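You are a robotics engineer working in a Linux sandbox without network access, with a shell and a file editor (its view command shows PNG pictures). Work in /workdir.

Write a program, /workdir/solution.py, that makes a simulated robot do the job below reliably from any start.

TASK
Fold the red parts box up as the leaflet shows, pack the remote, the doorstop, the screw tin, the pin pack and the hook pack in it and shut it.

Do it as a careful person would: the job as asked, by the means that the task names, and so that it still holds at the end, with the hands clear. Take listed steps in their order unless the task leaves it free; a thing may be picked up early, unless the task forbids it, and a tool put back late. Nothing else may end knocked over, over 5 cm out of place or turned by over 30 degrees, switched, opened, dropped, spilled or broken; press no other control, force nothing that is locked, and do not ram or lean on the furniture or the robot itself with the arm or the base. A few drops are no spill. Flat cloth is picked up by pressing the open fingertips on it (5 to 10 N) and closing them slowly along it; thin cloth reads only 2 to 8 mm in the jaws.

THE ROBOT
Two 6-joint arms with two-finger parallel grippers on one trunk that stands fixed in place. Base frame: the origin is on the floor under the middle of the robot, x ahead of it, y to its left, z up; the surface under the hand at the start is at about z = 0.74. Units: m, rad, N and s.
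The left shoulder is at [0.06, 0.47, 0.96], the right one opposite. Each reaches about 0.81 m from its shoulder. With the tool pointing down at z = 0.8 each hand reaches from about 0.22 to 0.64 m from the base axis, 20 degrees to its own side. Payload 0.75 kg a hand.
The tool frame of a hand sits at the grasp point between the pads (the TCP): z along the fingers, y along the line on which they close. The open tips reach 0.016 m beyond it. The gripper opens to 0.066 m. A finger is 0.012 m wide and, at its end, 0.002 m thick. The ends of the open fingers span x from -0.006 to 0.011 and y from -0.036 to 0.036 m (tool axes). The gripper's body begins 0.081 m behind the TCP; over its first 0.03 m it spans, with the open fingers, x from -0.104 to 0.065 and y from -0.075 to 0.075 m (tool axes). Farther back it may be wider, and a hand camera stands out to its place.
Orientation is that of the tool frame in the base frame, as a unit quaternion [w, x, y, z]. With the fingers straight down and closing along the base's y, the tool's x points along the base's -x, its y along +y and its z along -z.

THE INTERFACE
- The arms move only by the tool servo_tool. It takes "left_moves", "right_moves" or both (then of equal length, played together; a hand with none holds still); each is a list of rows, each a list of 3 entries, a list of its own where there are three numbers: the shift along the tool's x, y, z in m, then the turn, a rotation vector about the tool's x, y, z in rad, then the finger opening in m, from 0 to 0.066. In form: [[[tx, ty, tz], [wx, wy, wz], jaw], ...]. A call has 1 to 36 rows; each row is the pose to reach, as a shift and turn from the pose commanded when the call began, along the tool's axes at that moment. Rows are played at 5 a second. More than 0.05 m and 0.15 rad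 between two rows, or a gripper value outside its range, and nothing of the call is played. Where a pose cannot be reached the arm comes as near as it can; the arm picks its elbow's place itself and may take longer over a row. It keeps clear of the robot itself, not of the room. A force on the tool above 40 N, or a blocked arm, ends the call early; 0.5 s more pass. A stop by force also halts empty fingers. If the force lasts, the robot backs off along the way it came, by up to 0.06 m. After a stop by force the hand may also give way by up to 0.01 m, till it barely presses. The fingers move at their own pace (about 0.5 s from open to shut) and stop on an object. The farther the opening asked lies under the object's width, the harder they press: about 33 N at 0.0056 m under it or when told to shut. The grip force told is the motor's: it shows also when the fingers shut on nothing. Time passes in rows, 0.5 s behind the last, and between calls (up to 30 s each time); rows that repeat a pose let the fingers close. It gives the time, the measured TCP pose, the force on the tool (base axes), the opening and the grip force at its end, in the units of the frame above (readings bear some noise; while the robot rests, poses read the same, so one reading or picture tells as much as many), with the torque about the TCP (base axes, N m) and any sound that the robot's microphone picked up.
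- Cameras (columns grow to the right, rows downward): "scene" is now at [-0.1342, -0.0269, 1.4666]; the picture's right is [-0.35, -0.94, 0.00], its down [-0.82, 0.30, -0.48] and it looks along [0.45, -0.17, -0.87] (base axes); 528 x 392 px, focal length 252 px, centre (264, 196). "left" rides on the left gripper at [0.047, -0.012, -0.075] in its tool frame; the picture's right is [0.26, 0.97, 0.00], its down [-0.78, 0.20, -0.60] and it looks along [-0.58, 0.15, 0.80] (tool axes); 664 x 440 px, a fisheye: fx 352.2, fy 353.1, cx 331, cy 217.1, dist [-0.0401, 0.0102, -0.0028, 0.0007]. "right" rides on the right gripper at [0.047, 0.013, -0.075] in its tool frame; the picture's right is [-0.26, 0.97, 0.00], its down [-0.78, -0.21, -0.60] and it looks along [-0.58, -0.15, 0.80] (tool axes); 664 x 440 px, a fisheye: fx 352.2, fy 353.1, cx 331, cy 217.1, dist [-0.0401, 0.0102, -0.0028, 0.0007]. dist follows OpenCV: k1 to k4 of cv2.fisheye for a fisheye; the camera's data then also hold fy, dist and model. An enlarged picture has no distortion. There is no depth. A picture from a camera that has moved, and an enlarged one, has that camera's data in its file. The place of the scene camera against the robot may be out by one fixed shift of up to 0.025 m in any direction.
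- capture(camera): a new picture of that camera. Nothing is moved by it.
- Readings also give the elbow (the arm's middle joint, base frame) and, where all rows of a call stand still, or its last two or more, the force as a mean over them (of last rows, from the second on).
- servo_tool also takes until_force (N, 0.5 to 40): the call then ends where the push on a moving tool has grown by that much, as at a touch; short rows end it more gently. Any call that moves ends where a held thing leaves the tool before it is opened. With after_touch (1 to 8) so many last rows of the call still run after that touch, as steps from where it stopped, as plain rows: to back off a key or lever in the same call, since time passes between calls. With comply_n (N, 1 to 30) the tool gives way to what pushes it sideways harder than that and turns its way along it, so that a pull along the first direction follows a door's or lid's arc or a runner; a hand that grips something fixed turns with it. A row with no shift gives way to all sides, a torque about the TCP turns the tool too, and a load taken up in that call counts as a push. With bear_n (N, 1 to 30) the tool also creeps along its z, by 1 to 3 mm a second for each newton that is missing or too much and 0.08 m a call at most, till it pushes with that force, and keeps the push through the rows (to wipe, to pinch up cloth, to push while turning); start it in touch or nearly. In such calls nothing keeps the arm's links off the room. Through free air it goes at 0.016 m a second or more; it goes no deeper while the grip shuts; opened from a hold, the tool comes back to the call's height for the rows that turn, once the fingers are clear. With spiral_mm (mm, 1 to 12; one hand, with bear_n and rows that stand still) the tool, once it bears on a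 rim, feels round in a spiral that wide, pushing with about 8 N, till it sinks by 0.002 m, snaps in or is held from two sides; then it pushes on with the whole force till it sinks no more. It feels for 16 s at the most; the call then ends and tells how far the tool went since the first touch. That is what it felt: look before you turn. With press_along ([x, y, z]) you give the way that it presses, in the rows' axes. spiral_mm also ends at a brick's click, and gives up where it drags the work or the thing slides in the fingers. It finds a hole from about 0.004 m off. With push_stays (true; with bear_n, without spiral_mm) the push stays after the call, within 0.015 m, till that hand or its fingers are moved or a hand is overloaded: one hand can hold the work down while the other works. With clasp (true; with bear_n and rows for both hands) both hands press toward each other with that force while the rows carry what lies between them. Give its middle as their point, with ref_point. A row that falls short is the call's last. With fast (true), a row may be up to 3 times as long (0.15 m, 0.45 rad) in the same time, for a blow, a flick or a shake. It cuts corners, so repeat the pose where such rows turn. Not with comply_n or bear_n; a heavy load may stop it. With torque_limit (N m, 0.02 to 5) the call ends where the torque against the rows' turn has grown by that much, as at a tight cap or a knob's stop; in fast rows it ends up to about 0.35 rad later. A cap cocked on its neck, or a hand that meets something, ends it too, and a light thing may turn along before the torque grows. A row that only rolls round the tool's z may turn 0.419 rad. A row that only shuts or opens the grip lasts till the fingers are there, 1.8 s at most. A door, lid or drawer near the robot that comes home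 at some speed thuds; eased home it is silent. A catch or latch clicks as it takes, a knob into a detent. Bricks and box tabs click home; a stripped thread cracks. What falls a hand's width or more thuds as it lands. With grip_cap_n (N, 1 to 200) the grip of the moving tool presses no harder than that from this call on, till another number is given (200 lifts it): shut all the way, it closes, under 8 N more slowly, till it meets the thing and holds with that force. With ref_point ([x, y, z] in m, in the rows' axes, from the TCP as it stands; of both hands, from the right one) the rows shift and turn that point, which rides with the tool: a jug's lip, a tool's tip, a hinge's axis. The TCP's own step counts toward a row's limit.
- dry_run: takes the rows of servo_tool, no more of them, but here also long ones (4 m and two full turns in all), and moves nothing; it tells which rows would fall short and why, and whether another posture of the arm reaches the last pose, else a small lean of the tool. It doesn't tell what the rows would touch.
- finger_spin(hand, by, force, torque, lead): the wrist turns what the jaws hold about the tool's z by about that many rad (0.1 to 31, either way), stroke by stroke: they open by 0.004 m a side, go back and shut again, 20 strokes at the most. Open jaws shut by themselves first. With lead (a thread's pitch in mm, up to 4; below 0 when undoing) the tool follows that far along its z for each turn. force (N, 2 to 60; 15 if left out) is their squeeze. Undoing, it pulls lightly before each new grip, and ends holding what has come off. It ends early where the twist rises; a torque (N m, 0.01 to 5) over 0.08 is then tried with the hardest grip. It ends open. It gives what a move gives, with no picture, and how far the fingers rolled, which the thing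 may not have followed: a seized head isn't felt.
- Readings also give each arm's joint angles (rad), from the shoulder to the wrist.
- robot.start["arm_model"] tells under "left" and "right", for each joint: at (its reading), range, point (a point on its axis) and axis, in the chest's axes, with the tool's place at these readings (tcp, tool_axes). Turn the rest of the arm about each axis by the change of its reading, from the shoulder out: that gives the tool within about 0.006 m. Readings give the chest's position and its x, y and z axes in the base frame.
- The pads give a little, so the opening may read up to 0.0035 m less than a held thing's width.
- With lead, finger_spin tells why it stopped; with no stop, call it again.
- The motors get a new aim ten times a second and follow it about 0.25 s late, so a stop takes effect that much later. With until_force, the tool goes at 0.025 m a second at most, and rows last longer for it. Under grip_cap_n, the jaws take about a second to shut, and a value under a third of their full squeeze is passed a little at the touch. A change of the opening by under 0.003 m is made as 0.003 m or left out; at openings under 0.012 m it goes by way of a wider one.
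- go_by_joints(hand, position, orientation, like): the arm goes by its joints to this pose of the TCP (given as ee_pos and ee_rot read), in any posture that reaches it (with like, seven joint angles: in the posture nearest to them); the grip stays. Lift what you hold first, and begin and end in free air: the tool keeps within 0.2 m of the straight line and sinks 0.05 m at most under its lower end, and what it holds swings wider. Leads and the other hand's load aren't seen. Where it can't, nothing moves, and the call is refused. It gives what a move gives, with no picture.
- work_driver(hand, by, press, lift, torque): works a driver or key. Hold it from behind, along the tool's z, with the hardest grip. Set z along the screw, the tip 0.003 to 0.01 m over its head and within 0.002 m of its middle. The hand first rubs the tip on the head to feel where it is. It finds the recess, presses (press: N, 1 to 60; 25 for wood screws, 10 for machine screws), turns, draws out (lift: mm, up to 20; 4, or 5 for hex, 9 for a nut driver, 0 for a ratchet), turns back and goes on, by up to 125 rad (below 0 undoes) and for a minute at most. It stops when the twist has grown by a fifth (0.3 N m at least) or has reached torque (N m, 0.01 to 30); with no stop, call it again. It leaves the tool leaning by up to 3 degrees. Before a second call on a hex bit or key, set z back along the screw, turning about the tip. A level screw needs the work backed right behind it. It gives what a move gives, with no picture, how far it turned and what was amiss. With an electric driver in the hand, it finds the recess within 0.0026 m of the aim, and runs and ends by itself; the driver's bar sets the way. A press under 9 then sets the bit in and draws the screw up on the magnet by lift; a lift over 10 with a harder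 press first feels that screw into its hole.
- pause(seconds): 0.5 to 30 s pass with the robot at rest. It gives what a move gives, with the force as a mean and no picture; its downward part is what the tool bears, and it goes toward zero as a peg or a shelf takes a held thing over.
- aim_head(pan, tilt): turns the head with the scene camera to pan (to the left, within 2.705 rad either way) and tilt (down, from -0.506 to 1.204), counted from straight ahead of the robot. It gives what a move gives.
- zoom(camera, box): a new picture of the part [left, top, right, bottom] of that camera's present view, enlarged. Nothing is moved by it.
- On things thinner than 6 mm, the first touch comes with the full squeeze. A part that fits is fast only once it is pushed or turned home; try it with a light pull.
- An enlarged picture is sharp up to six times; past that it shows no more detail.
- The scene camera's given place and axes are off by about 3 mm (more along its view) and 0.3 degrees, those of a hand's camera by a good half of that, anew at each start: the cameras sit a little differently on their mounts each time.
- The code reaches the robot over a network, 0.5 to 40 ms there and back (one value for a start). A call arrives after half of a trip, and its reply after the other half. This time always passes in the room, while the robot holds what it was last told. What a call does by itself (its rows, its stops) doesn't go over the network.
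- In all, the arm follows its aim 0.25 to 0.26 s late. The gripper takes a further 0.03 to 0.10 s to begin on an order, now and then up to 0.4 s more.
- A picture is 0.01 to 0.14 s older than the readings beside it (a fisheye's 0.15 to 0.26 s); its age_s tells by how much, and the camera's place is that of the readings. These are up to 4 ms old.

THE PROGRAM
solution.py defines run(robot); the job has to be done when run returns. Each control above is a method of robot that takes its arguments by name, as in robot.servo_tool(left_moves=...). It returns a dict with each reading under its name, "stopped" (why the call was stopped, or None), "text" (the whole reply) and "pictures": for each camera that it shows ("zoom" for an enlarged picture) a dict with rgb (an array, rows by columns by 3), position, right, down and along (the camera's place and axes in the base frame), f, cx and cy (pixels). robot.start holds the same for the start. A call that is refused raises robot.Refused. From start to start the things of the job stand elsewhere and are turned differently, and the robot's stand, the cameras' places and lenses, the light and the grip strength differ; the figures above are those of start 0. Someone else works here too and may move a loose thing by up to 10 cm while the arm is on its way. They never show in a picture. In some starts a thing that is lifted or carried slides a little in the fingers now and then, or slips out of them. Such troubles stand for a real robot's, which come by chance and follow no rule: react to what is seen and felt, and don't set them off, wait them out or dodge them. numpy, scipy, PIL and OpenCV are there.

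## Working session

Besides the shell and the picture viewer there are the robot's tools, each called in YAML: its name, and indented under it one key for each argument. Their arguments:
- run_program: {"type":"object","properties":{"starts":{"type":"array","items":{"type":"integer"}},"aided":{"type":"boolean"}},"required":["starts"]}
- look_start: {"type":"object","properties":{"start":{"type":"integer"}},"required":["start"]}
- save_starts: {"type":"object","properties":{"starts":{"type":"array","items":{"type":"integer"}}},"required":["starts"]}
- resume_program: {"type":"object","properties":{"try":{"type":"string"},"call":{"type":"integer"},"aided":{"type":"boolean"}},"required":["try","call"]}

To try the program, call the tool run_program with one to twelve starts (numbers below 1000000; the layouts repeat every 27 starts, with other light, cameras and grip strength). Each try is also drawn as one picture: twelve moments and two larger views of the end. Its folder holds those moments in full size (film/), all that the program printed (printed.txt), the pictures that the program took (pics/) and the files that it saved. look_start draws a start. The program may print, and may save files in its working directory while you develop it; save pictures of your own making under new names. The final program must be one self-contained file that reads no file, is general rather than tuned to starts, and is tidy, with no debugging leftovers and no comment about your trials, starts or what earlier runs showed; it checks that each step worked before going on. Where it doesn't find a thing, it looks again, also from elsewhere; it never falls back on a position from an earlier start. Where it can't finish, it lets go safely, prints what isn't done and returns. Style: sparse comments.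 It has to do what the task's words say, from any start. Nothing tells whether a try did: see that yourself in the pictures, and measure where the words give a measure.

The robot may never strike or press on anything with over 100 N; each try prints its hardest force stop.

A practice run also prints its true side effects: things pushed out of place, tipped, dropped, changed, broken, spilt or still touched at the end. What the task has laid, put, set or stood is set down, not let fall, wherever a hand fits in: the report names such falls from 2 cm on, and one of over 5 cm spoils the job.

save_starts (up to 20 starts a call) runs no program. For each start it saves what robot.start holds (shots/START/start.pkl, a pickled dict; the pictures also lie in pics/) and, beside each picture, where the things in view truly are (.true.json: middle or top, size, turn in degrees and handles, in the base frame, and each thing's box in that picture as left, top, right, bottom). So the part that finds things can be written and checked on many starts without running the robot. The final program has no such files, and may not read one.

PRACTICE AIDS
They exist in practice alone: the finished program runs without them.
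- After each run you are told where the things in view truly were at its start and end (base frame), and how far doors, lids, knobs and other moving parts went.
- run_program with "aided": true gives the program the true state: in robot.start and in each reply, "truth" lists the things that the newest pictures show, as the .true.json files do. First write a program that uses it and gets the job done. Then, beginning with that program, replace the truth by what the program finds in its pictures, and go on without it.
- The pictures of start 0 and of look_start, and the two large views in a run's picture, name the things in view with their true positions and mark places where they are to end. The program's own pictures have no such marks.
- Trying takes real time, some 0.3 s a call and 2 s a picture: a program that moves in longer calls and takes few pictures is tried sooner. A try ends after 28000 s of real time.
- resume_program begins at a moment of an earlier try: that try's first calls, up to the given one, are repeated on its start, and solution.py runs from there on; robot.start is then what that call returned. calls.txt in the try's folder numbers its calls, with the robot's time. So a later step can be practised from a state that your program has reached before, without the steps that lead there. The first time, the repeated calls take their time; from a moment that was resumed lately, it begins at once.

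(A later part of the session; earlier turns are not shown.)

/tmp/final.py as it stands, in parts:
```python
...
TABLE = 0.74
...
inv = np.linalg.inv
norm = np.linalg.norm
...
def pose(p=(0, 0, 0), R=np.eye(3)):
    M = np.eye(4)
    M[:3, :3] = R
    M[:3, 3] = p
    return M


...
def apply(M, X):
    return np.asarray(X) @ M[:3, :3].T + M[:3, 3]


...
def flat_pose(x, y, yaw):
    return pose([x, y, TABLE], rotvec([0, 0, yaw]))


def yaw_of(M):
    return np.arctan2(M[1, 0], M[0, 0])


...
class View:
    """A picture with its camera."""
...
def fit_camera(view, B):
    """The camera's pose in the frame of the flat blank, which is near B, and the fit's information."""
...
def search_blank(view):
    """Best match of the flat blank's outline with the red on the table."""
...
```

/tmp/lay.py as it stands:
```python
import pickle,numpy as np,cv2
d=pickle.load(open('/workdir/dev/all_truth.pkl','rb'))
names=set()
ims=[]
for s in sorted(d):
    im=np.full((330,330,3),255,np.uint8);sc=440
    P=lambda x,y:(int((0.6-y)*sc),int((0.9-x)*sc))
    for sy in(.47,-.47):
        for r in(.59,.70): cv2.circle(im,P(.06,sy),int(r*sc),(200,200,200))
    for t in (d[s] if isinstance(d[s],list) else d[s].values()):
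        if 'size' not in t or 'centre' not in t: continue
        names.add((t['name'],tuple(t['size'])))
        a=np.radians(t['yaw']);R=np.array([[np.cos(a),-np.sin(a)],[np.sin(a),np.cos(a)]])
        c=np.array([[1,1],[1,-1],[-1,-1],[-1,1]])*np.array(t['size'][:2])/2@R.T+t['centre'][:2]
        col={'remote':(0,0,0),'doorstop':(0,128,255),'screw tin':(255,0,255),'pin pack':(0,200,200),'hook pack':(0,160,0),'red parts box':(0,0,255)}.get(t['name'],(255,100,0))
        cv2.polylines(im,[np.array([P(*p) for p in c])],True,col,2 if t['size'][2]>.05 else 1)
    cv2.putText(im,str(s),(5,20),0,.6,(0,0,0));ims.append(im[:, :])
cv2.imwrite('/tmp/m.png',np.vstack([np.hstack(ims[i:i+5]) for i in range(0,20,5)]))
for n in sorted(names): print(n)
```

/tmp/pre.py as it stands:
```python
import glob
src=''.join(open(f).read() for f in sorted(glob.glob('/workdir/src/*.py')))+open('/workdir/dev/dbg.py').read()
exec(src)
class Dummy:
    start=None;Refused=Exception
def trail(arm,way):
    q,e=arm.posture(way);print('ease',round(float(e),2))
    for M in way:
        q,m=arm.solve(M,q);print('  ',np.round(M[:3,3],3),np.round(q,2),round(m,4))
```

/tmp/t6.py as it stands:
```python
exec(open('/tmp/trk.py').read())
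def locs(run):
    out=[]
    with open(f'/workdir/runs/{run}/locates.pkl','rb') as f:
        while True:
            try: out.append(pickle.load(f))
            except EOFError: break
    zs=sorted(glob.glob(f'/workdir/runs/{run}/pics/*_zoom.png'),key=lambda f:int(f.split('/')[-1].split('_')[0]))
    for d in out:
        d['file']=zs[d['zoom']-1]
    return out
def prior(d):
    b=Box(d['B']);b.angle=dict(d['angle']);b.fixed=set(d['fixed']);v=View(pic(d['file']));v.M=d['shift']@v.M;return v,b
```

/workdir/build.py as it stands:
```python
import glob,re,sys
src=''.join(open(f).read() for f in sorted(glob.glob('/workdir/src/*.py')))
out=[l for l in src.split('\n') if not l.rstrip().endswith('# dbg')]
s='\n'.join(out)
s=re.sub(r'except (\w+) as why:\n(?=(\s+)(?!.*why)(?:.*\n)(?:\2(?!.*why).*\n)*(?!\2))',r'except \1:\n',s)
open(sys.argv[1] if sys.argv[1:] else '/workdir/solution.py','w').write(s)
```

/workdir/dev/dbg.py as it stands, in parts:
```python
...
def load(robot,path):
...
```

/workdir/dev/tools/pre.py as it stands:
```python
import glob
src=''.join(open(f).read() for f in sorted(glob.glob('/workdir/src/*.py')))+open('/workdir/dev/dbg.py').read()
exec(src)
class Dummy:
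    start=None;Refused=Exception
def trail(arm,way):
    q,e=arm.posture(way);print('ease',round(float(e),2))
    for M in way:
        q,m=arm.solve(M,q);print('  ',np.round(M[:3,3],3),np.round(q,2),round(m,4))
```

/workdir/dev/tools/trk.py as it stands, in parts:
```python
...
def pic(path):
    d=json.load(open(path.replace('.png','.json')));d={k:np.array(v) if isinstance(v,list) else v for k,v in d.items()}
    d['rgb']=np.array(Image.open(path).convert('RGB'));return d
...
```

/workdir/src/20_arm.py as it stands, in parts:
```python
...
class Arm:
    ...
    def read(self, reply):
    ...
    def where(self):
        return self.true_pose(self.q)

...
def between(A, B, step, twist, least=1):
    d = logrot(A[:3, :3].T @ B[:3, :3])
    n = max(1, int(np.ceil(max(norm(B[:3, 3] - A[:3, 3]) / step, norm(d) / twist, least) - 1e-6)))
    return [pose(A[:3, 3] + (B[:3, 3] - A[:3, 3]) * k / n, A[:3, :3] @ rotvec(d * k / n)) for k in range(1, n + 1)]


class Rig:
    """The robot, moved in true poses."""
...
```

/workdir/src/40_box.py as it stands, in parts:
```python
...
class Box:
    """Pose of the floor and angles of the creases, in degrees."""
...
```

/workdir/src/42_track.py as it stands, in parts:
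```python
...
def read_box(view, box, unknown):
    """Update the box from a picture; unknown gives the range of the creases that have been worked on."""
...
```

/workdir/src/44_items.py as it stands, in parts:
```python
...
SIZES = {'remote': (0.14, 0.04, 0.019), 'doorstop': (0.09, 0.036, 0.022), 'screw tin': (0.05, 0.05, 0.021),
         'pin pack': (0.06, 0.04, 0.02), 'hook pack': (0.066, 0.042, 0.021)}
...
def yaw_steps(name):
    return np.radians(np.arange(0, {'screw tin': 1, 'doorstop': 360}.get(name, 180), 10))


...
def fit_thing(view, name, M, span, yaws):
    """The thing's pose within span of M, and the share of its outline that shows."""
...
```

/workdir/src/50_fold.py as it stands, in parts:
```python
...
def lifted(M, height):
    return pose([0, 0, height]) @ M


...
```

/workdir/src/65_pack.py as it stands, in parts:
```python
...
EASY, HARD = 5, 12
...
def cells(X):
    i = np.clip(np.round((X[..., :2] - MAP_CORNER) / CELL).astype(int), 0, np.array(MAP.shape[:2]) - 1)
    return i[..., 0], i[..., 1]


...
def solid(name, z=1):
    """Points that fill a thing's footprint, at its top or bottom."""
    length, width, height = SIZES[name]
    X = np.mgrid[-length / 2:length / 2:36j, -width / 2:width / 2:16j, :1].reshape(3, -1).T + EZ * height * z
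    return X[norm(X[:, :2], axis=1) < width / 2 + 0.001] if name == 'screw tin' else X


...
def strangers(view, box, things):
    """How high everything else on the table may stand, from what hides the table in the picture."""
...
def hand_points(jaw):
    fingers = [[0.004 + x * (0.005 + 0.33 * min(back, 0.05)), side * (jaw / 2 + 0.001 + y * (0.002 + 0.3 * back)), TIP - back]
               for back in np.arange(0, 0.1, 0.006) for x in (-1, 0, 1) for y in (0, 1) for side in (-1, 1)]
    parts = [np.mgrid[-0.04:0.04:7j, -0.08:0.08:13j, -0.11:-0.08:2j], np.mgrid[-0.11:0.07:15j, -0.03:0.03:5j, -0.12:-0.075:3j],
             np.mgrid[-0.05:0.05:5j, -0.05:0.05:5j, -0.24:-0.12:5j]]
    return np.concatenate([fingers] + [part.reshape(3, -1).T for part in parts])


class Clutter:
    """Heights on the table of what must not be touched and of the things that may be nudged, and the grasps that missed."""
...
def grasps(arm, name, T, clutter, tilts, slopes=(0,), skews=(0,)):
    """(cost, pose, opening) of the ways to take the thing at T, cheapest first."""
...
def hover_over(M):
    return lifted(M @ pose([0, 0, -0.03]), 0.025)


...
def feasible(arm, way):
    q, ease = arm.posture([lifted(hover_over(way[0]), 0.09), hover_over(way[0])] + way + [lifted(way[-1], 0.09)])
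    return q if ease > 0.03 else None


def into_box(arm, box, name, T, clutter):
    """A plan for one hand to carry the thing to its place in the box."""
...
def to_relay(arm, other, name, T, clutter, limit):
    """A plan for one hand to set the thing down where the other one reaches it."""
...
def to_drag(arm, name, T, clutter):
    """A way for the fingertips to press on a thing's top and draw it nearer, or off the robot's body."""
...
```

```bash
cd /workdir && ls -la --time-style=full-iso dev/e3[5-8].py src/ /tmp/t1[0-2].py; cat dev/e38.py; cat /tmp/trk.py | head -30; cat /tmp/t11.py; cat dev/lay.py | head -40; python3 build.py /tmp/now.py; cmp /tmp/now.py dev/final_v2.py && echo src-is-v2; cd runs/085_start24/pics; python3 ../../../mont.py 4 80[89]_zoom.png 81[0-5]_zoom.png
```

```text
-rw-r--r-- 1 agent agent  752 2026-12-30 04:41:47.190808885 +0000 /tmp/t10.py
-rw-r--r-- 1 agent agent 1193 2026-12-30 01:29:51.614323177 +0000 /tmp/t11.py
-rw-r--r-- 1 agent agent 1655 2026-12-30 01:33:23.347659018 +0000 /tmp/t12.py
-rw-r--r-- 1 agent agent  243 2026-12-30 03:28:09.890622571 +0000 dev/e35.py
-rw-r--r-- 1 agent agent  147 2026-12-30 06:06:06.591022282 +0000 dev/e36.py
-rw-r--r-- 1 agent agent  298 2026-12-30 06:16:03.027047439 +0000 dev/e37.py
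-rw-r--r-- 1 agent agent  436 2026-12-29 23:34:48.946032034 +0000 dev/e38.py

src/:
total 124
drwxr-xr-x  2 agent agent  4096 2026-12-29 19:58:58.208846572 +0000 .
drwxr-xr-x 10 agent agent  4096 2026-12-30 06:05:57.327021891 +0000 ..
-rw-r--r--  1 agent agent  4548 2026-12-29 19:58:58.208846572 +0000 10_geom.py
-rw-r--r--  1 agent agent 14868 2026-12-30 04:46:22.065086206 +0000 20_arm.py
-rw-r--r--  1 agent agent  5444 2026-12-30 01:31:30.231830371 +0000 30_blank.py
-rw-r--r--  1 agent agent  3577 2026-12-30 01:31:30.229291479 +0000 35_survey.py
-rw-r--r--  1 agent agent  2798 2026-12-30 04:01:51.928593897 +0000 40_box.py
-rw-r--r--  1 agent agent  9088 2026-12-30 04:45:55.068888817 +0000 42_track.py
-rw-r--r--  1 agent agent  7689 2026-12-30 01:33:23.187817343 +0000 44_items.py
-rw-r--r--  1 agent agent 14177 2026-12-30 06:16:03.018481881 +0000 50_fold.py
-rw-r--r--  1 agent agent  4731 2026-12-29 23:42:20.135873971 +0000 60_front.py
-rw-r--r--  1 agent agent 15719 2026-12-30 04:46:22.065693976 +0000 65_pack.py
-rw-r--r--  1 agent agent  7044 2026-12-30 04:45:55.070463138 +0000 70_lid.py
-rw-r--r--  1 agent agent  6000 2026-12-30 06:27:11.475251318 +0000 80_job.py
def run(robot):
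    rig,box=resume(robot,'070_start0/ck_front.pkl',433)
    QUIET.extend(['near front ear','far front ear','near back ear','far back ear','near','far'])
    box.B=flat_pose(0.408,-0.143,0);box.angle.update(SPRUNG)
    locate(rig, box, {'front': (20, 94)})
    keep_at(rig, box, FLAT_HOME)
    print(box.angle)
    roll_front(rig,box)
    print(press_home(rig, box, PRESS_HOME))
    locate(rig, box, {'front': (20, 94)})
exec(open('/tmp/pre.py').read())
import time
from PIL import Image
def pic(path):
    d=json.load(open(path.replace('.png','.json')));d={k:np.array(v) if isinstance(v,list) else v for k,v in d.items()}
    d['rgb']=np.array(Image.open(path).convert('RGB'));return d
def overlay(view,box,scale=1):
    im=cv2.resize(view.rgb,None,fx=scale,fy=scale,interpolation=cv2.INTER_CUBIC).copy();eye=view.M[:3,3]
    uv=view.project(placed_edges(box,eye,red_edges(box,eye,NAMES))[0]);ok=sample(view.dark,uv)<.5
    for p,o in zip(uv,ok): cv2.circle(im,(int((p[0]*scale-.5)*8),int((p[1]*scale-.5)*8)),5,(0,255,255) if o else (255,255,0),-1,cv2.LINE_AA,3)
    return im
def mkview(d):
    M=d['M'];p=dict(rgb=d['rgb'],position=M[:3,3],right=M[:3,0],down=M[:3,1],along=M[:3,2],f=d['f'][0],fy=d['f'][1],cx=d['c'][0],cy=d['c'][1])
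    if d['k'] is not None: p.update(model='fisheye',dist=d['k'])
    v=View(p);v.given=d.get('given');return v
STARTS=[0,2,6,7,10,12,13,15,18,19]
def data(s): return pickle.load(open(f'/workdir/runs/057_start{s}/data.pkl','rb'))
exec(open('/tmp/trk.py').read())
rig,x=load(Dummy,'/workdir/runs/053_start4/ck_locked.pkl');L,R=rig.arms
ALL=pickle.load(open('/workdir/dev/all_truth.pkl','rb'))
box=Box(flat_pose(.39,-.18,0));box.angle.update({f'{a} {b} ear':88 for a in('near','far') for b in('front','back')},near=89,far=89,front=90,top=80,inner=100,flap=60);box.angle['near wing']=box.angle['far wing']=88
for s in range(20):
    print(s,' '.join(f"{n[:4]}({t['centre'][0]:.2f},{t['centre'][1]:.2f}|{min(norm(np.array(t['centre'][:2])-a.points[0][:2]) for a in rig.arms):.2f})" for n,t in ALL[s].items() if n in SIZES))
T=ALL[12]['hook pack'];print(T)
M=flat_pose(*T['centre'][:2],np.radians(T['yaw']+90));cl=Clutter(np.zeros(MAP.shape[:2],np.float32),box,{},'')
for arm in (R,L):
    g=grasps(arm,'hook pack',M,cl,(0,10,18,26,32,38,44,50),(0,8,15,22,30,-8,-15,-22,-30),(0,12,24,32,-12,-24,-32))
    k=0
    for c,G,j in g:
        if feasible(arm,[G]) is not None:
            print(arm.name,round(c,1),round(j,3),'tilt',np.degrees(np.arccos(-G[2,2])).round(),'slope',np.degrees(np.arcsin(G[2,1])).round(),'twist',np.degrees(wrap(np.arctan2(G[1,1],G[0,1])-yaw_of(M)-np.pi/2,np.pi)).round());k+=1
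            if k>5: break
import json,glob,pickle,numpy as np,cv2
exec(open('src/10_geom.py').read());exec(open('src/20_arm.py').read());exec(open('src/30_blank.py').read())
tiles=[];ALL={}
for s in range(20):
    T={}
    for f in sorted(glob.glob(f'shots/{s}/**/*.true.json',recursive=True)):
        d=json.load(open(f));d=d if isinstance(d,list) else d['things']
        for t in d: T[t['name']]=t
    ALL[s]=T
    im=np.full((300,400,3),235,np.uint8);k=330
    px=lambda p:np.round(np.c_[(0.5-p[:,1])*k,(0.95-p[:,0])*k]).astype(np.int32)
    for y in np.arange(-.6,.5,.1): cv2.line(im,*map(tuple,px(np.array([[.1,y],[.9,y]]))),(200,200,200) if abs(y)>.01 else (0,0,0))
    for x in np.arange(.2,.9,.1): cv2.line(im,*map(tuple,px(np.array([[x,-.7],[x,.5]]))),(200,200,200))
    for n,t in T.items():
        if 'size' not in t or 'inside' in n: continue
        c=np.array(t['centre'][:2]);R=rotvec([0,0,np.radians(t.get('yaw',0))])[:2,:2]
        if n=='red parts box': P=OUTLINE@(-R).T+c;col=(80,80,220)
        else:
            P=(np.array([[1,1],[1,-1],[-1,-1],[-1,1]])*np.array(t['size'][:2])/2)@R.T+c
            col={'remote':(40,40,40),'doorstop':(0,140,255),'screw tin':(255,255,255),'pin pack':(0,220,220),'hook pack':(0,150,0)}.get(n,(220,150,150))
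        cv2.fillPoly(im,[px(P)],col);cv2.polylines(im,[px(P)],True,(0,0,0))
    cv2.putText(im,str(s),(5,20),0,.7,(0,0,0),2);tiles.append(im[20:270])
cv2.imwrite('/tmp/m.png',np.vstack([np.hstack(tiles[i:i+4]) for i in range(0,20,4)]))
pickle.dump(ALL,open('dev/all_truth.pkl','wb'))
print({n:t.get('size') for T in ALL.values() for n,t in T.items() if 'size' in t})
for s,T in ALL.items(): print(s,[n for n in ('remote','doorstop','screw tin','pin pack','hook pack','box leaflet','red parts box') if n not in T])
src-is-v2
```

View /tmp/m.png

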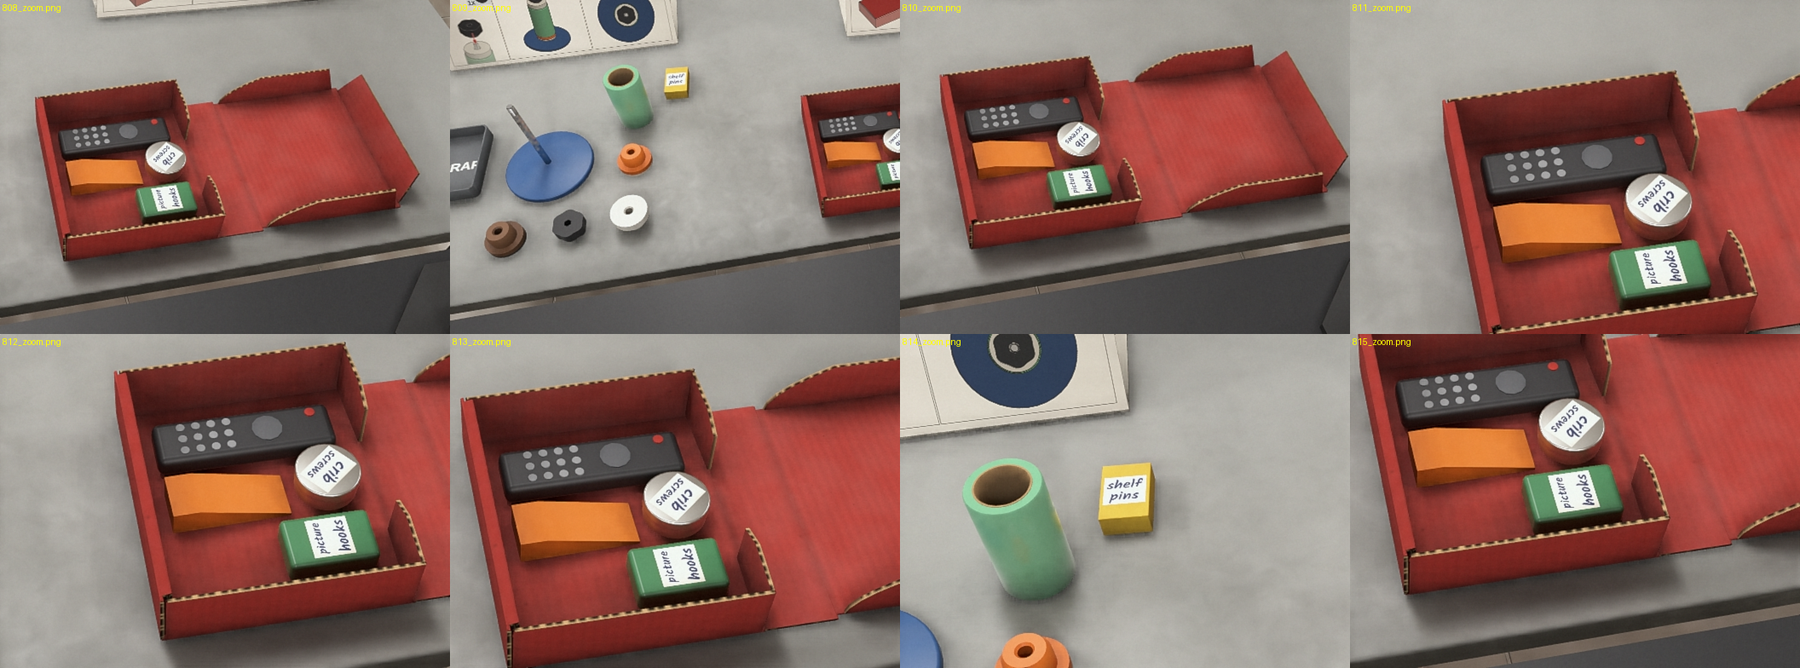

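```bash
cd /workdir && cat /tmp/t10.py; python3 - <<'E'
import json
d=json.load(open('/workdir/shots/24/pics/000_scene.true.json'));d=d if isinstance(d,list) else d['things']
for t in d:
    if 'red parts' not in t['name']: print(t['name'],t.get('centre'),t.get('size'),t.get('yaw'))
E
cat > /tmp/r2.py <<'E'
exec(open('/tmp/trk.py').read())
class Rb: Refused=Exception;start=pickle.load(open('/workdir/shots/24/start.pkl','rb'))
rig=Rig(Rb);L,R=rig.arms
v=View(pic('/workdir/runs/085_start24/pics/809_zoom.png'));v.arm=None
box=Box(flat_pose(.384,-.185,0));box.angle.update({f'{a} {b} ear':88 for a in('near','far') for b in('front','back')},near=89,far=89,front=90,top=80,inner=100,flap=69);box.angle['near wing']=box.angle['far wing']=88
M,sc=fit_thing(v,'pin pack',flat_pose(.599,.118,0),.03,yaw_steps('pin pack'));print(M[:3,3],np.degrees(yaw_of(M)),sc)
v.M=pose([.599,.118,TABLE]-M[:3,3])@v.M
T=flat_pose(.599,.118,yaw_of(M));things={'pin pack':T}
others=strangers(v,box,things);cl=Clutter(others,box,things,'pin pack',[])
im=cv2.applyColorMap(np.clip(cl.firm*1700,0,255).astype(np.uint8),cv2.COLORMAP_JET);im[cells(apply(T,solid('pin pack')))]=255
cv2.imwrite('/tmp/m.png',cv2.resize(im[::-1,::-1],None,fx=3,fy=3,interpolation=0))
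print('drag',to_drag(L,'pin pack',T,cl),to_drag(R,'pin pack',T,cl))
g=grasps(L,'pin pack',T,cl,(0, 10, 18, 26, 32, 38, -10), (0, 8, 15, -8, -15), (0, 12, 24, -12, -24))
print(len(g),[(round(c,1),feasible(L,[G]) is not None) for c,G,j in g[:25]])
for c,G,j in [x for x in g if feasible(L,[x[1]]) is not None][:5]: print(round(c,1),G[:3,2],j)
print(L.points,L.home)
E
python3 /tmp/r2.py
```

```text
exec(open('/tmp/t6.py').read())
rows=[]
for run in sorted(p.split('/')[-2] for p in glob.glob('/workdir/runs/0[78][179]*/locates.pkl')):
  if run=='079_start30': continue
  for d in locs(run):
    if not set(NAMES)<=d['fixed']: continue
    v,b=prior(d);B0=b.B;s=edge_support(v,b,NAMES);q0=s.sum()/max(len(s),150)
    v,b=prior(d);q=read_box(v,b,{});m=norm(b.B[:2,3]-B0[:2,3])*1000
    v,c=prior(d);refine_box(v,c,NAMES,[],(3,2));s=edge_support(v,c,NAMES);q1=s.sum()/max(len(s),150);m1=norm(c.B[:2,3]-B0[:2,3])*1000
    rows.append((q0,q1,q,m1,m))
    if q<.8 or m>3.5: print(run,d['file'].split('/')[-1][:-9],'as is %.2f refined %.2f (%.1f) searched %.2f (%.1f)'%(q0,q1,m1,q,m))
r=np.array(rows);print(len(r),np.percentile(r[:,:3],[0,1,5,50],axis=0))
remote [0.402, -0.046, 0.749] [0.04, 0.14, 0.019] -82.0
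doorstop [0.301, 0.023, 0.751] [0.09, 0.036, 0.022] 2.0
screw tin [0.396, 0.057, 0.75] [0.05, 0.05, 0.021] -113.0
pin pack [0.599, 0.118, 0.75] [0.04, 0.06, 0.02] -94.0
hook pack [0.578, -0.057, 0.75] [0.042, 0.066, 0.021] 74.0
top hub [0.33, 0.19, 0.756] [0.054, 0.054, 0.032] 90.0
new brake [0.44, 0.19, 0.756] [0.054, 0.054, 0.032] 90.0
narrow film roll [0.54, 0.19, 0.79] [0.058, 0.058, 0.1] 90.0
tension knob [0.33, 0.28, 0.752] [0.044, 0.044, 0.024] 90.0
[0.6   0.118 0.74 ] 175.0 0.9078091
drag None None
110 [(np.float64(9.2), False), (np.float64(10.4), False), (np.float64(10.8), False), (np.float64(14.4), False), (np.float64(16.4), False), (np.float64(17.7), False), (np.float64(18.0), True), (np.float64(19.9), True), (np.float64(22.0), True), (np.float64(22.2), False), (np.float64(24.1), True), (np.float64(24.4), True), (np.float64(26.4), False), (np.float64(28.3), False), (np.float64(29.9), True), (np.float64(30.6), True), (np.float64(31.6), True), (np.float64(33.7), True), (np.float64(38.0), False), (np.float64(40.2), False), (np.float64(41.0), True), (np.float64(42.0), True), (np.float64(42.5), True), (np.float64(42.8), True), (np.float64(42.8), True)]
18.0 [ 0.5116  0.1817 -0.8398] 0.05575620272198007
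19.9 [ 0.3896  0.0655 -0.9187] 0.06302919847305029
22.0 [ 0.5821  0.2004 -0.788 ] 0.05785281757099987
24.1 [ 0.547   0.1725 -0.8192] 0.05517638090205042
24.4 [ 0.5977  0.1839 -0.7803] 0.05575620272198007
[[0.06   0.4699 0.9118]
 [0.06   0.4699 0.9599]
 [0.1879 0.2757 1.1586]
 [0.2978 0.1087 1.1652]
 [0.3527 0.0252 1.1685]
 [0.3516 0.0269 1.0638]] [[-0.9999  0.0048 -0.0094  0.3507]
 [ 0.0047  0.9999  0.0164  0.0285]
 [ 0.0095  0.0163 -0.9998  0.9688]
 [ 0.      0.      0.      1.    ]]
```

View /tmp/m.png

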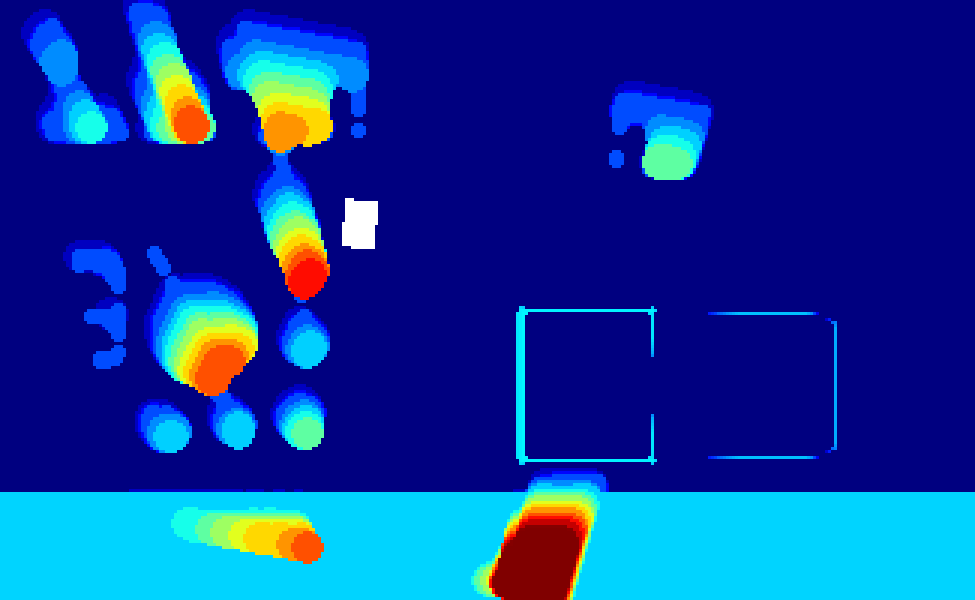

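save_starts:
  starts: [20,21,22,23,25,26]

```text
shots/20: start.pkl, pics/000_scene.true.json, pics/000_right.true.json, pics/000_left.true.json
shots/21: start.pkl, pics/000_scene.true.json, pics/000_right.true.json, pics/000_left.true.json
shots/22: start.pkl, pics/000_scene.true.json, pics/000_right.true.json, pics/000_left.true.json
shots/23: start.pkl, pics/000_scene.true.json, pics/000_right.true.json, pics/000_left.true.json
shots/25: start.pkl, pics/000_scene.true.json, pics/000_right.true.json, pics/000_left.true.json
shots/26: start.pkl, pics/000_scene.true.json, pics/000_right.true.json, pics/000_left.true.json
```

```bash
cd /workdir && nproc && cat > /tmp/r3.py <<'E'
exec(open('/tmp/trk.py').read())
ALL={}
for s in range(27):
    T={}
    for f in sorted(glob.glob(f'/workdir/shots/{s}/**/*.true.json',recursive=True)):
        d=json.load(open(f));d=d if isinstance(d,list) else d['things']
        for t in d: T[t['name']]=t
    ALL[s]=T
    col=[t['centre'][1] for n,t in T.items() if n in('top hub','new brake','narrow film roll')]
    yd=col[0] if col else None
    print(s,'col',yd,' '.join(f"{n[:4]}({t['centre'][0]:.2f},{t['centre'][1]:.2f}"+(f"|{np.hypot(t['centre'][0]-.54,t['centre'][1]-yd):.2f})" if yd else ')') for n,t in T.items() if n in SIZES))
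pickle.dump(ALL,open('/workdir/dev/all_truth27.pkl','wb'))
print({n:(t['centre'],t.get('size')) for T in ALL.values() for n,t in T.items() if 'red parts' not in n and n not in SIZES})
E
python3 /tmp/r3.py; ls -d runs/07[6-9]* runs/08* | tr '\n' ' '
```

```text
2
0 col 0.24 remo(0.32,0.06|0.28) door(0.39,0.15|0.18) scre(0.62,0.10|0.16) pin (0.61,-0.07|0.32) hook(0.52,0.07|0.17)
1 col None remo(0.35,0.11) door(0.37,0.25) scre(0.55,0.23) pin (0.65,0.15) hook(0.52,0.11)
2 col 0.24 remo(0.37,0.15|0.19) door(0.33,0.05|0.28) scre(0.45,0.08|0.19) pin (0.56,0.04|0.20) hook(0.54,0.14|0.10)
3 col None remo(0.34,0.00) door(0.60,0.11) scre(0.41,0.08) pin (0.31,0.14) hook(0.57,-0.06)
4 col None remo(0.37,0.08) door(0.33,0.17) scre(0.48,0.16) pin (0.58,0.05) hook(0.70,0.18)
5 col 0.19 remo(0.37,-0.02|0.27) door(0.29,0.10|0.26) scre(0.40,0.12|0.16) pin (0.52,0.05|0.14) hook(0.60,-0.05|0.25)
6 col 0.24 remo(0.38,0.03|0.27) door(0.31,0.13|0.25) scre(0.52,-0.00|0.24) pin (0.58,0.13|0.12) hook(0.46,0.14|0.13)
7 col 0.34 remo(0.59,0.13|0.22) door(0.31,0.14|0.31) scre(0.62,0.26|0.12) pin (0.40,0.26|0.16) hook(0.49,0.10|0.25)
8 col 0.34 remo(0.49,0.17|0.18) door(0.32,0.22|0.25) scre(0.64,0.22|0.16) pin (0.59,0.13|0.21) hook(0.36,0.13|0.28)
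9 col 0.34 remo(0.34,0.13|0.29) door(0.42,0.23|0.16) scre(0.49,0.11|0.24) pin (0.61,0.07|0.28) hook(0.58,0.19|0.16)
10 col 0.29 remo(0.29,0.17|0.27) door(0.58,0.17|0.13) scre(0.38,0.09|0.26) pin (0.45,0.21|0.12) hook(0.49,0.03|0.27)
11 col None remo(0.39,0.10) door(0.41,0.20) scre(0.30,0.19) pin (0.52,0.15) hook(0.50,-0.01)
12 col 0.29 remo(0.30,0.02|0.36) door(0.42,0.18|0.16) scre(0.43,0.06|0.26) pin (0.63,0.17|0.15) hook(0.59,-0.04|0.33)
13 col 0.34 remo(0.35,0.09|0.31) door(0.45,0.23|0.14) scre(0.32,0.22|0.25) pin (0.65,0.21|0.17) hook(0.54,0.14|0.20)
14 col 0.34 remo(0.37,0.13|0.27) door(0.38,0.22|0.20) scre(0.52,0.20|0.15) pin (0.55,0.11|0.23) hook(0.65,0.13|0.23)
15 col 0.24 remo(0.37,0.08|0.24) door(0.47,0.17|0.10) scre(0.57,0.03|0.22) pin (0.51,0.10|0.14) hook(0.49,-0.01|0.26)
16 col 0.24 remo(0.35,-0.01|0.32) door(0.47,0.13|0.13) scre(0.35,0.08|0.25) pin (0.64,0.15|0.14) hook(0.55,0.02|0.22)
17 col 0.24 remo(0.32,0.01|0.32) door(0.35,0.13|0.22) scre(0.45,0.07|0.19) pin (0.60,0.10|0.16) hook(0.55,-0.03|0.27)
18 col 0.39 remo(0.32,0.14|0.33) door(0.32,0.28|0.25) scre(0.44,0.25|0.17) pin (0.63,0.23|0.19) hook(0.57,0.14|0.25)
19 col 0.29 remo(0.45,0.07|0.24) door(0.38,0.22|0.17) scre(0.59,0.10|0.20) pin (0.33,-0.02|0.38) hook(0.53,0.20|0.09)
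20 col 0.29 remo(0.38,0.05|0.29) door(0.54,0.09|0.20) scre(0.38,0.15|0.21) pin (0.59,0.01|0.28) hook(0.64,0.24|0.11)
21 col 0.24 remo(0.36,0.03|0.28) door(0.30,0.12|0.26) scre(0.40,0.10|0.19) pin (0.50,-0.02|0.26) hook(0.63,0.11|0.16)
22 col 0.34 remo(0.42,0.12|0.25) door(0.34,0.24|0.22) scre(0.31,0.02|0.39) pin (0.58,0.17|0.18) hook(0.49,0.24|0.11)
23 col 0.24 remo(0.35,0.06|0.26) door(0.48,0.14|0.12) scre(0.49,0.04|0.21) pin (0.33,0.17|0.22) hook(0.63,0.08|0.19)
24 col 0.19 remo(0.40,-0.05|0.27) door(0.30,0.02|0.29) scre(0.40,0.06|0.20) pin (0.60,0.12|0.09) hook(0.58,-0.06|0.25)
25 col 0.29 remo(0.41,0.01|0.31) door(0.35,0.19|0.22) scre(0.47,0.15|0.16) pin (0.56,-0.03|0.32) hook(0.59,0.18|0.12)
26 col 0.14 remo(0.32,-0.10|0.32) door(0.29,0.01|0.28) scre(0.56,0.05|0.09) pin (0.58,-0.05|0.19) hook(0.40,0.00|0.19)
{'top hub': ([0.33, 0.14, 0.756], [0.054, 0.054, 0.032]), 'new brake': ([0.44, 0.14, 0.756], [0.054, 0.054, 0.032]), 'narrow film roll': ([0.54, 0.19, 0.79], [0.058, 0.058, 0.1]), 'tension knob': ([0.33, 0.23, 0.752], [0.044, 0.044, 0.024]), 'film dispenser stand': ([0.405, 0.425, 0.817], [0.136, 0.136, 0.153])}
runs/076_start0 runs/076_start10 runs/076_start13 runs/076_start9 runs/077_start37 runs/077_start39 runs/077_start42 runs/077_start45 runs/078_start45 runs/079_start28 runs/079_start30 runs/079_start32 runs/079_start35 runs/080_start30 runs/081_start38 runs/081_start41 runs/081_start43 runs/081_start44 runs/082_start20 runs/082_start21 runs/082_start22 runs/082_start57 runs/083_start57 runs/084_start57 runs/085_start23 runs/085_start24 runs/085_start25 runs/085_start26 
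```

```bash
cd /workdir && cat > dev/tools/cover.py <<'E'
# offline: can the planner bring a thing from a random place into the box?
import sys
exec(open('/tmp/trk.py').read())
ALL=pickle.load(open('/workdir/dev/all_truth27.pkl','rb'))
def scene(run,col):
    s=int(run.split('start')[1]);d='/workdir/runs/'+run
    class Rb: Refused=Exception;start=pickle.load(open(f'/workdir/shots/{s}/start.pkl','rb'))
    rig=Rig(Rb);num=lambda f:int(f.split('/')[-1].split('_')[0])
    zs=sorted(glob.glob(d+'/pics/*_zoom.png'),key=num);hs=[h for h in sorted(glob.glob(d+'/pics/*_right.png'),key=num) if num(h)<num(zs[-1])]
    after=[z for z in zs if num(z)>num(hs[-1])]
    t=ALL[s]['red parts box'];Bt=flat_pose(*t['centre'][:2],np.radians(t['yaw']-180))
    v0=View(pic(zs[0]));B=search_blank(View(pic(sorted(glob.glob(d+'/pics/*_scene.png'),key=num)[1])));M=fit_camera(v0,B)[0];shift=Bt@M@inv(v0.M)
    box=Box(flat_pose(.385,-.18,0));box.angle.update({f'{a} {b} ear':88 for a in('near','far') for b in('front','back')},near=89,far=89,front=90,top=80,inner=100,flap=69);box.angle['near wing']=box.angle['far wing']=88
    v=View(pic(after[0]));v.M=shift@v.M;read_box(v,box,{})
    v=View(pic(after[1]));v.M=shift@v.M
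    things={'pin pack':flat_pose(.599,.118,np.radians(175))} if s==24 else {}
    cyl=[(.33,col,.027,.032),(.44,col,.027,.032),(.54,col,.029,.1),(.33,col+.09,.022,.024),(.33,col+.185,.027,.032),(.455,col+.135,.068,.012),(.455,col+.135,.007,.154)]
    return rig,box,strangers(v,box,things),np.array(cyl)
def depth(X,cyl):
    r=np.hypot(X[:,None,0]-cyl[:,0],X[:,None,1]-cyl[:,1])-cyl[:,2];z=X[:,None,2]-TABLE-cyl[:,3]
    return np.where((r>0)&(z>0),np.hypot(r,z),np.maximum(r,z)).min()
def swept(way,jaw,cyl,extra=np.zeros((0,3))):
    H=np.r_[hand_points(jaw),extra]
    return min(depth(apply(M,H),cyl) for A,B in zip(way,way[1:]) for M in [A]+between(A,B,.01,.1))
def solve(rig,box,others,cyl,name,T):
    log,drags,gap=[],0,1
    for _ in range(7):
        cl=Clutter(others,box,{name:T},name,[]);done=False
        for limit in (EASY,HARD):
            if limit>EASY and name!='remote' and drags<MAXD:
                w=to_drag(rig.right,name,T,cl) or to_drag(rig.left,name,T,cl)
                if w:
                    _,q,G,pull=w;gap=min(gap,swept([lifted(hover_over(G),.09),hover_over(G),G,pose(pull)@G,lifted(pose(pull)@G,.1)],.016,cyl))
                    T=pose(pull)@T;drags+=1;log.append('drag'+w[0].name[0]);done=True;break
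            p=into_box(rig.right,box,name,T,cl)
            if p: return log+['box'],True,min(gap,swept([hover_over(p[3][0])]+p[3],p[2],cyl))
            p=to_relay(rig.left,rig.right,name,T,cl,limit) or to_relay(rig.right,rig.right,name,T,cl,limit)
            if p:
                gap=min(gap,swept([lifted(hover_over(p[3][0]),.09),hover_over(p[3][0])]+p[3],p[2],cyl));T=p[-1];log.append('relay'+p[0].name[0]+('!' if limit>EASY else ''));done=True;break
        if not done: break
    return log,False,gap
MAXD=globals().get('MOST_DRAGS',2)
RUNS=[('085_start26',.14),('085_start24',.19),('085_start23',.24),('085_start25',.29),('082_start22',.34)]
def samples(k,cyl,col,n):
    rng=np.random.default_rng(k);out=[]
    while len(out)<n:
        name=list(SIZES)[rng.integers(5)];T=flat_pose(rng.uniform(.3,.68),col-rng.uniform(.03,.2),rng.uniform(-np.pi,np.pi));X=apply(T,solid(name,0))
        if T[0,3]<.5 and rng.random()<.6: continue
        if depth(X,cyl)>.015 and X[:,1].min()>-.07: out.append((name,T))
    return out
if __name__=='__main__':
    for k in map(int,sys.argv[2:]):
        run,col=RUNS[k];rig,box,others,cyl=scene(run,col);bad=0;t0=time.time()
        todo=samples(k,cyl,col,int(sys.argv[1]))+([('pin pack',flat_pose(.599,.118,np.radians(175)))] if k==1 else [])
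        for name,T in todo:
            log,ok,gap=solve(rig,box,others,cyl,name,T);bad+=not ok
            if not ok or gap<.003 or T[0,3]==.599: print(run,name,np.round(T[:2,3],3),round(np.degrees(yaw_of(T))),'dy %.3f'%(T[1,3]-col),'reach %.2f'%norm(T[:2,3]-[.06,.47]),log,'OK' if ok else 'DEAD','gap %.3f'%gap,flush=True)
        print(run,'dead',bad,'of',len(todo),'%.0f s'%(time.time()-t0),flush=True)
E
export OMP_NUM_THREADS=1 OPENBLAS_NUM_THREADS=1; (python3 dev/tools/cover.py 20 0 2 4 > /tmp/c0.txt 2>&1 &  python3 dev/tools/cover.py 20 1 3 > /tmp/c1.txt 2>&1; wait); cat /tmp/c0.txt /tmp/c1.txt
```

```text
085_start26 pin pack [0.647 0.007] 83 dy -0.133 reach 0.75 [] DEAD gap 1.000
085_start26 pin pack [ 0.655 -0.029] -179 dy -0.169 reach 0.78 [] DEAD gap 1.000
085_start26 screw tin [0.626 0.104] 83 dy -0.036 reach 0.67 [] DEAD gap 1.000
085_start26 hook pack [0.628 0.018] -72 dy -0.122 reach 0.73 [] DEAD gap 1.000
085_start26 pin pack [ 0.673 -0.007] 54 dy -0.147 reach 0.78 [] DEAD gap 1.000
085_start26 pin pack [0.633 0.1  ] -59 dy -0.040 reach 0.68 [] DEAD gap 1.000
085_start26 screw tin [0.663 0.025] -27 dy -0.115 reach 0.75 [] DEAD gap 1.000
085_start26 remote [0.588 0.025] 11 dy -0.115 reach 0.69 [] DEAD gap 1.000
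085_start26 screw tin [0.599 0.04 ] 84 dy -0.100 reach 0.69 [] DEAD gap 1.000
085_start26 pin pack [0.654 0.09 ] 82 dy -0.050 reach 0.71 [] DEAD gap 1.000
085_start26 remote [0.653 0.099] 123 dy -0.041 reach 0.70 [] DEAD gap 1.000
085_start26 dead 11 of 20 12 s
085_start23 hook pack [0.651 0.13 ] 70 dy -0.110 reach 0.68 [] DEAD gap 1.000
085_start23 doorstop [0.641 0.068] -41 dy -0.172 reach 0.71 [] DEAD gap 1.000
085_start23 pin pack [0.667 0.171] 68 dy -0.069 reach 0.68 [] DEAD gap 1.000
085_start23 dead 3 of 20 36 s
082_start22 remote [0.433 0.272] 8 dy -0.068 reach 0.42 ['relayl', 'box'] OK gap 0.002
082_start22 hook pack [0.521 0.264] 155 dy -0.076 reach 0.50 ['relayl', 'box'] OK gap -0.000
082_start22 hook pack [0.599 0.204] -94 dy -0.136 reach 0.60 ['relayl', 'box'] OK gap 0.003
082_start22 dead 0 of 20 55 s
085_start24 screw tin [0.661 0.135] 162 dy -0.055 reach 0.69 [] DEAD gap 1.000
085_start24 screw tin [0.6   0.108] -17 dy -0.082 reach 0.65 ['relayl!', 'box'] OK gap -0.004
085_start24 pin pack [0.669 0.072] -138 dy -0.118 reach 0.73 [] DEAD gap 1.000
085_start24 screw tin [0.595 0.056] 150 dy -0.134 reach 0.68 ['relayl', 'box'] OK gap 0.002
085_start24 screw tin [0.624 0.059] -86 dy -0.131 reach 0.70 ['relayl', 'box'] OK gap 0.003
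085_start24 pin pack [0.619 0.073] 4 dy -0.117 reach 0.69 ['relayl', 'box'] OK gap -0.000
085_start24 doorstop [0.627 0.011] -10 dy -0.179 reach 0.73 [] DEAD gap 1.000
085_start24 hook pack [0.666 0.134] -6 dy -0.056 reach 0.69 [] DEAD gap 1.000
085_start24 hook pack [0.649 0.019] 139 dy -0.171 reach 0.74 [] DEAD gap 1.000
085_start24 pin pack [0.63  0.053] 112 dy -0.137 reach 0.71 ['relayl!', 'box'] OK gap -0.003
085_start24 doorstop [0.601 0.031] 35 dy -0.159 reach 0.70 [] DEAD gap 1.000
085_start24 pin pack [0.599 0.118] 175 dy -0.072 reach 0.64 [] DEAD gap 1.000
085_start24 dead 7 of 21 24 s
085_start25 hook pack [0.612 0.217] -6 dy -0.073 reach 0.61 ['relayl', 'box'] OK gap 0.000
085_start25 dead 0 of 20 50 s
```

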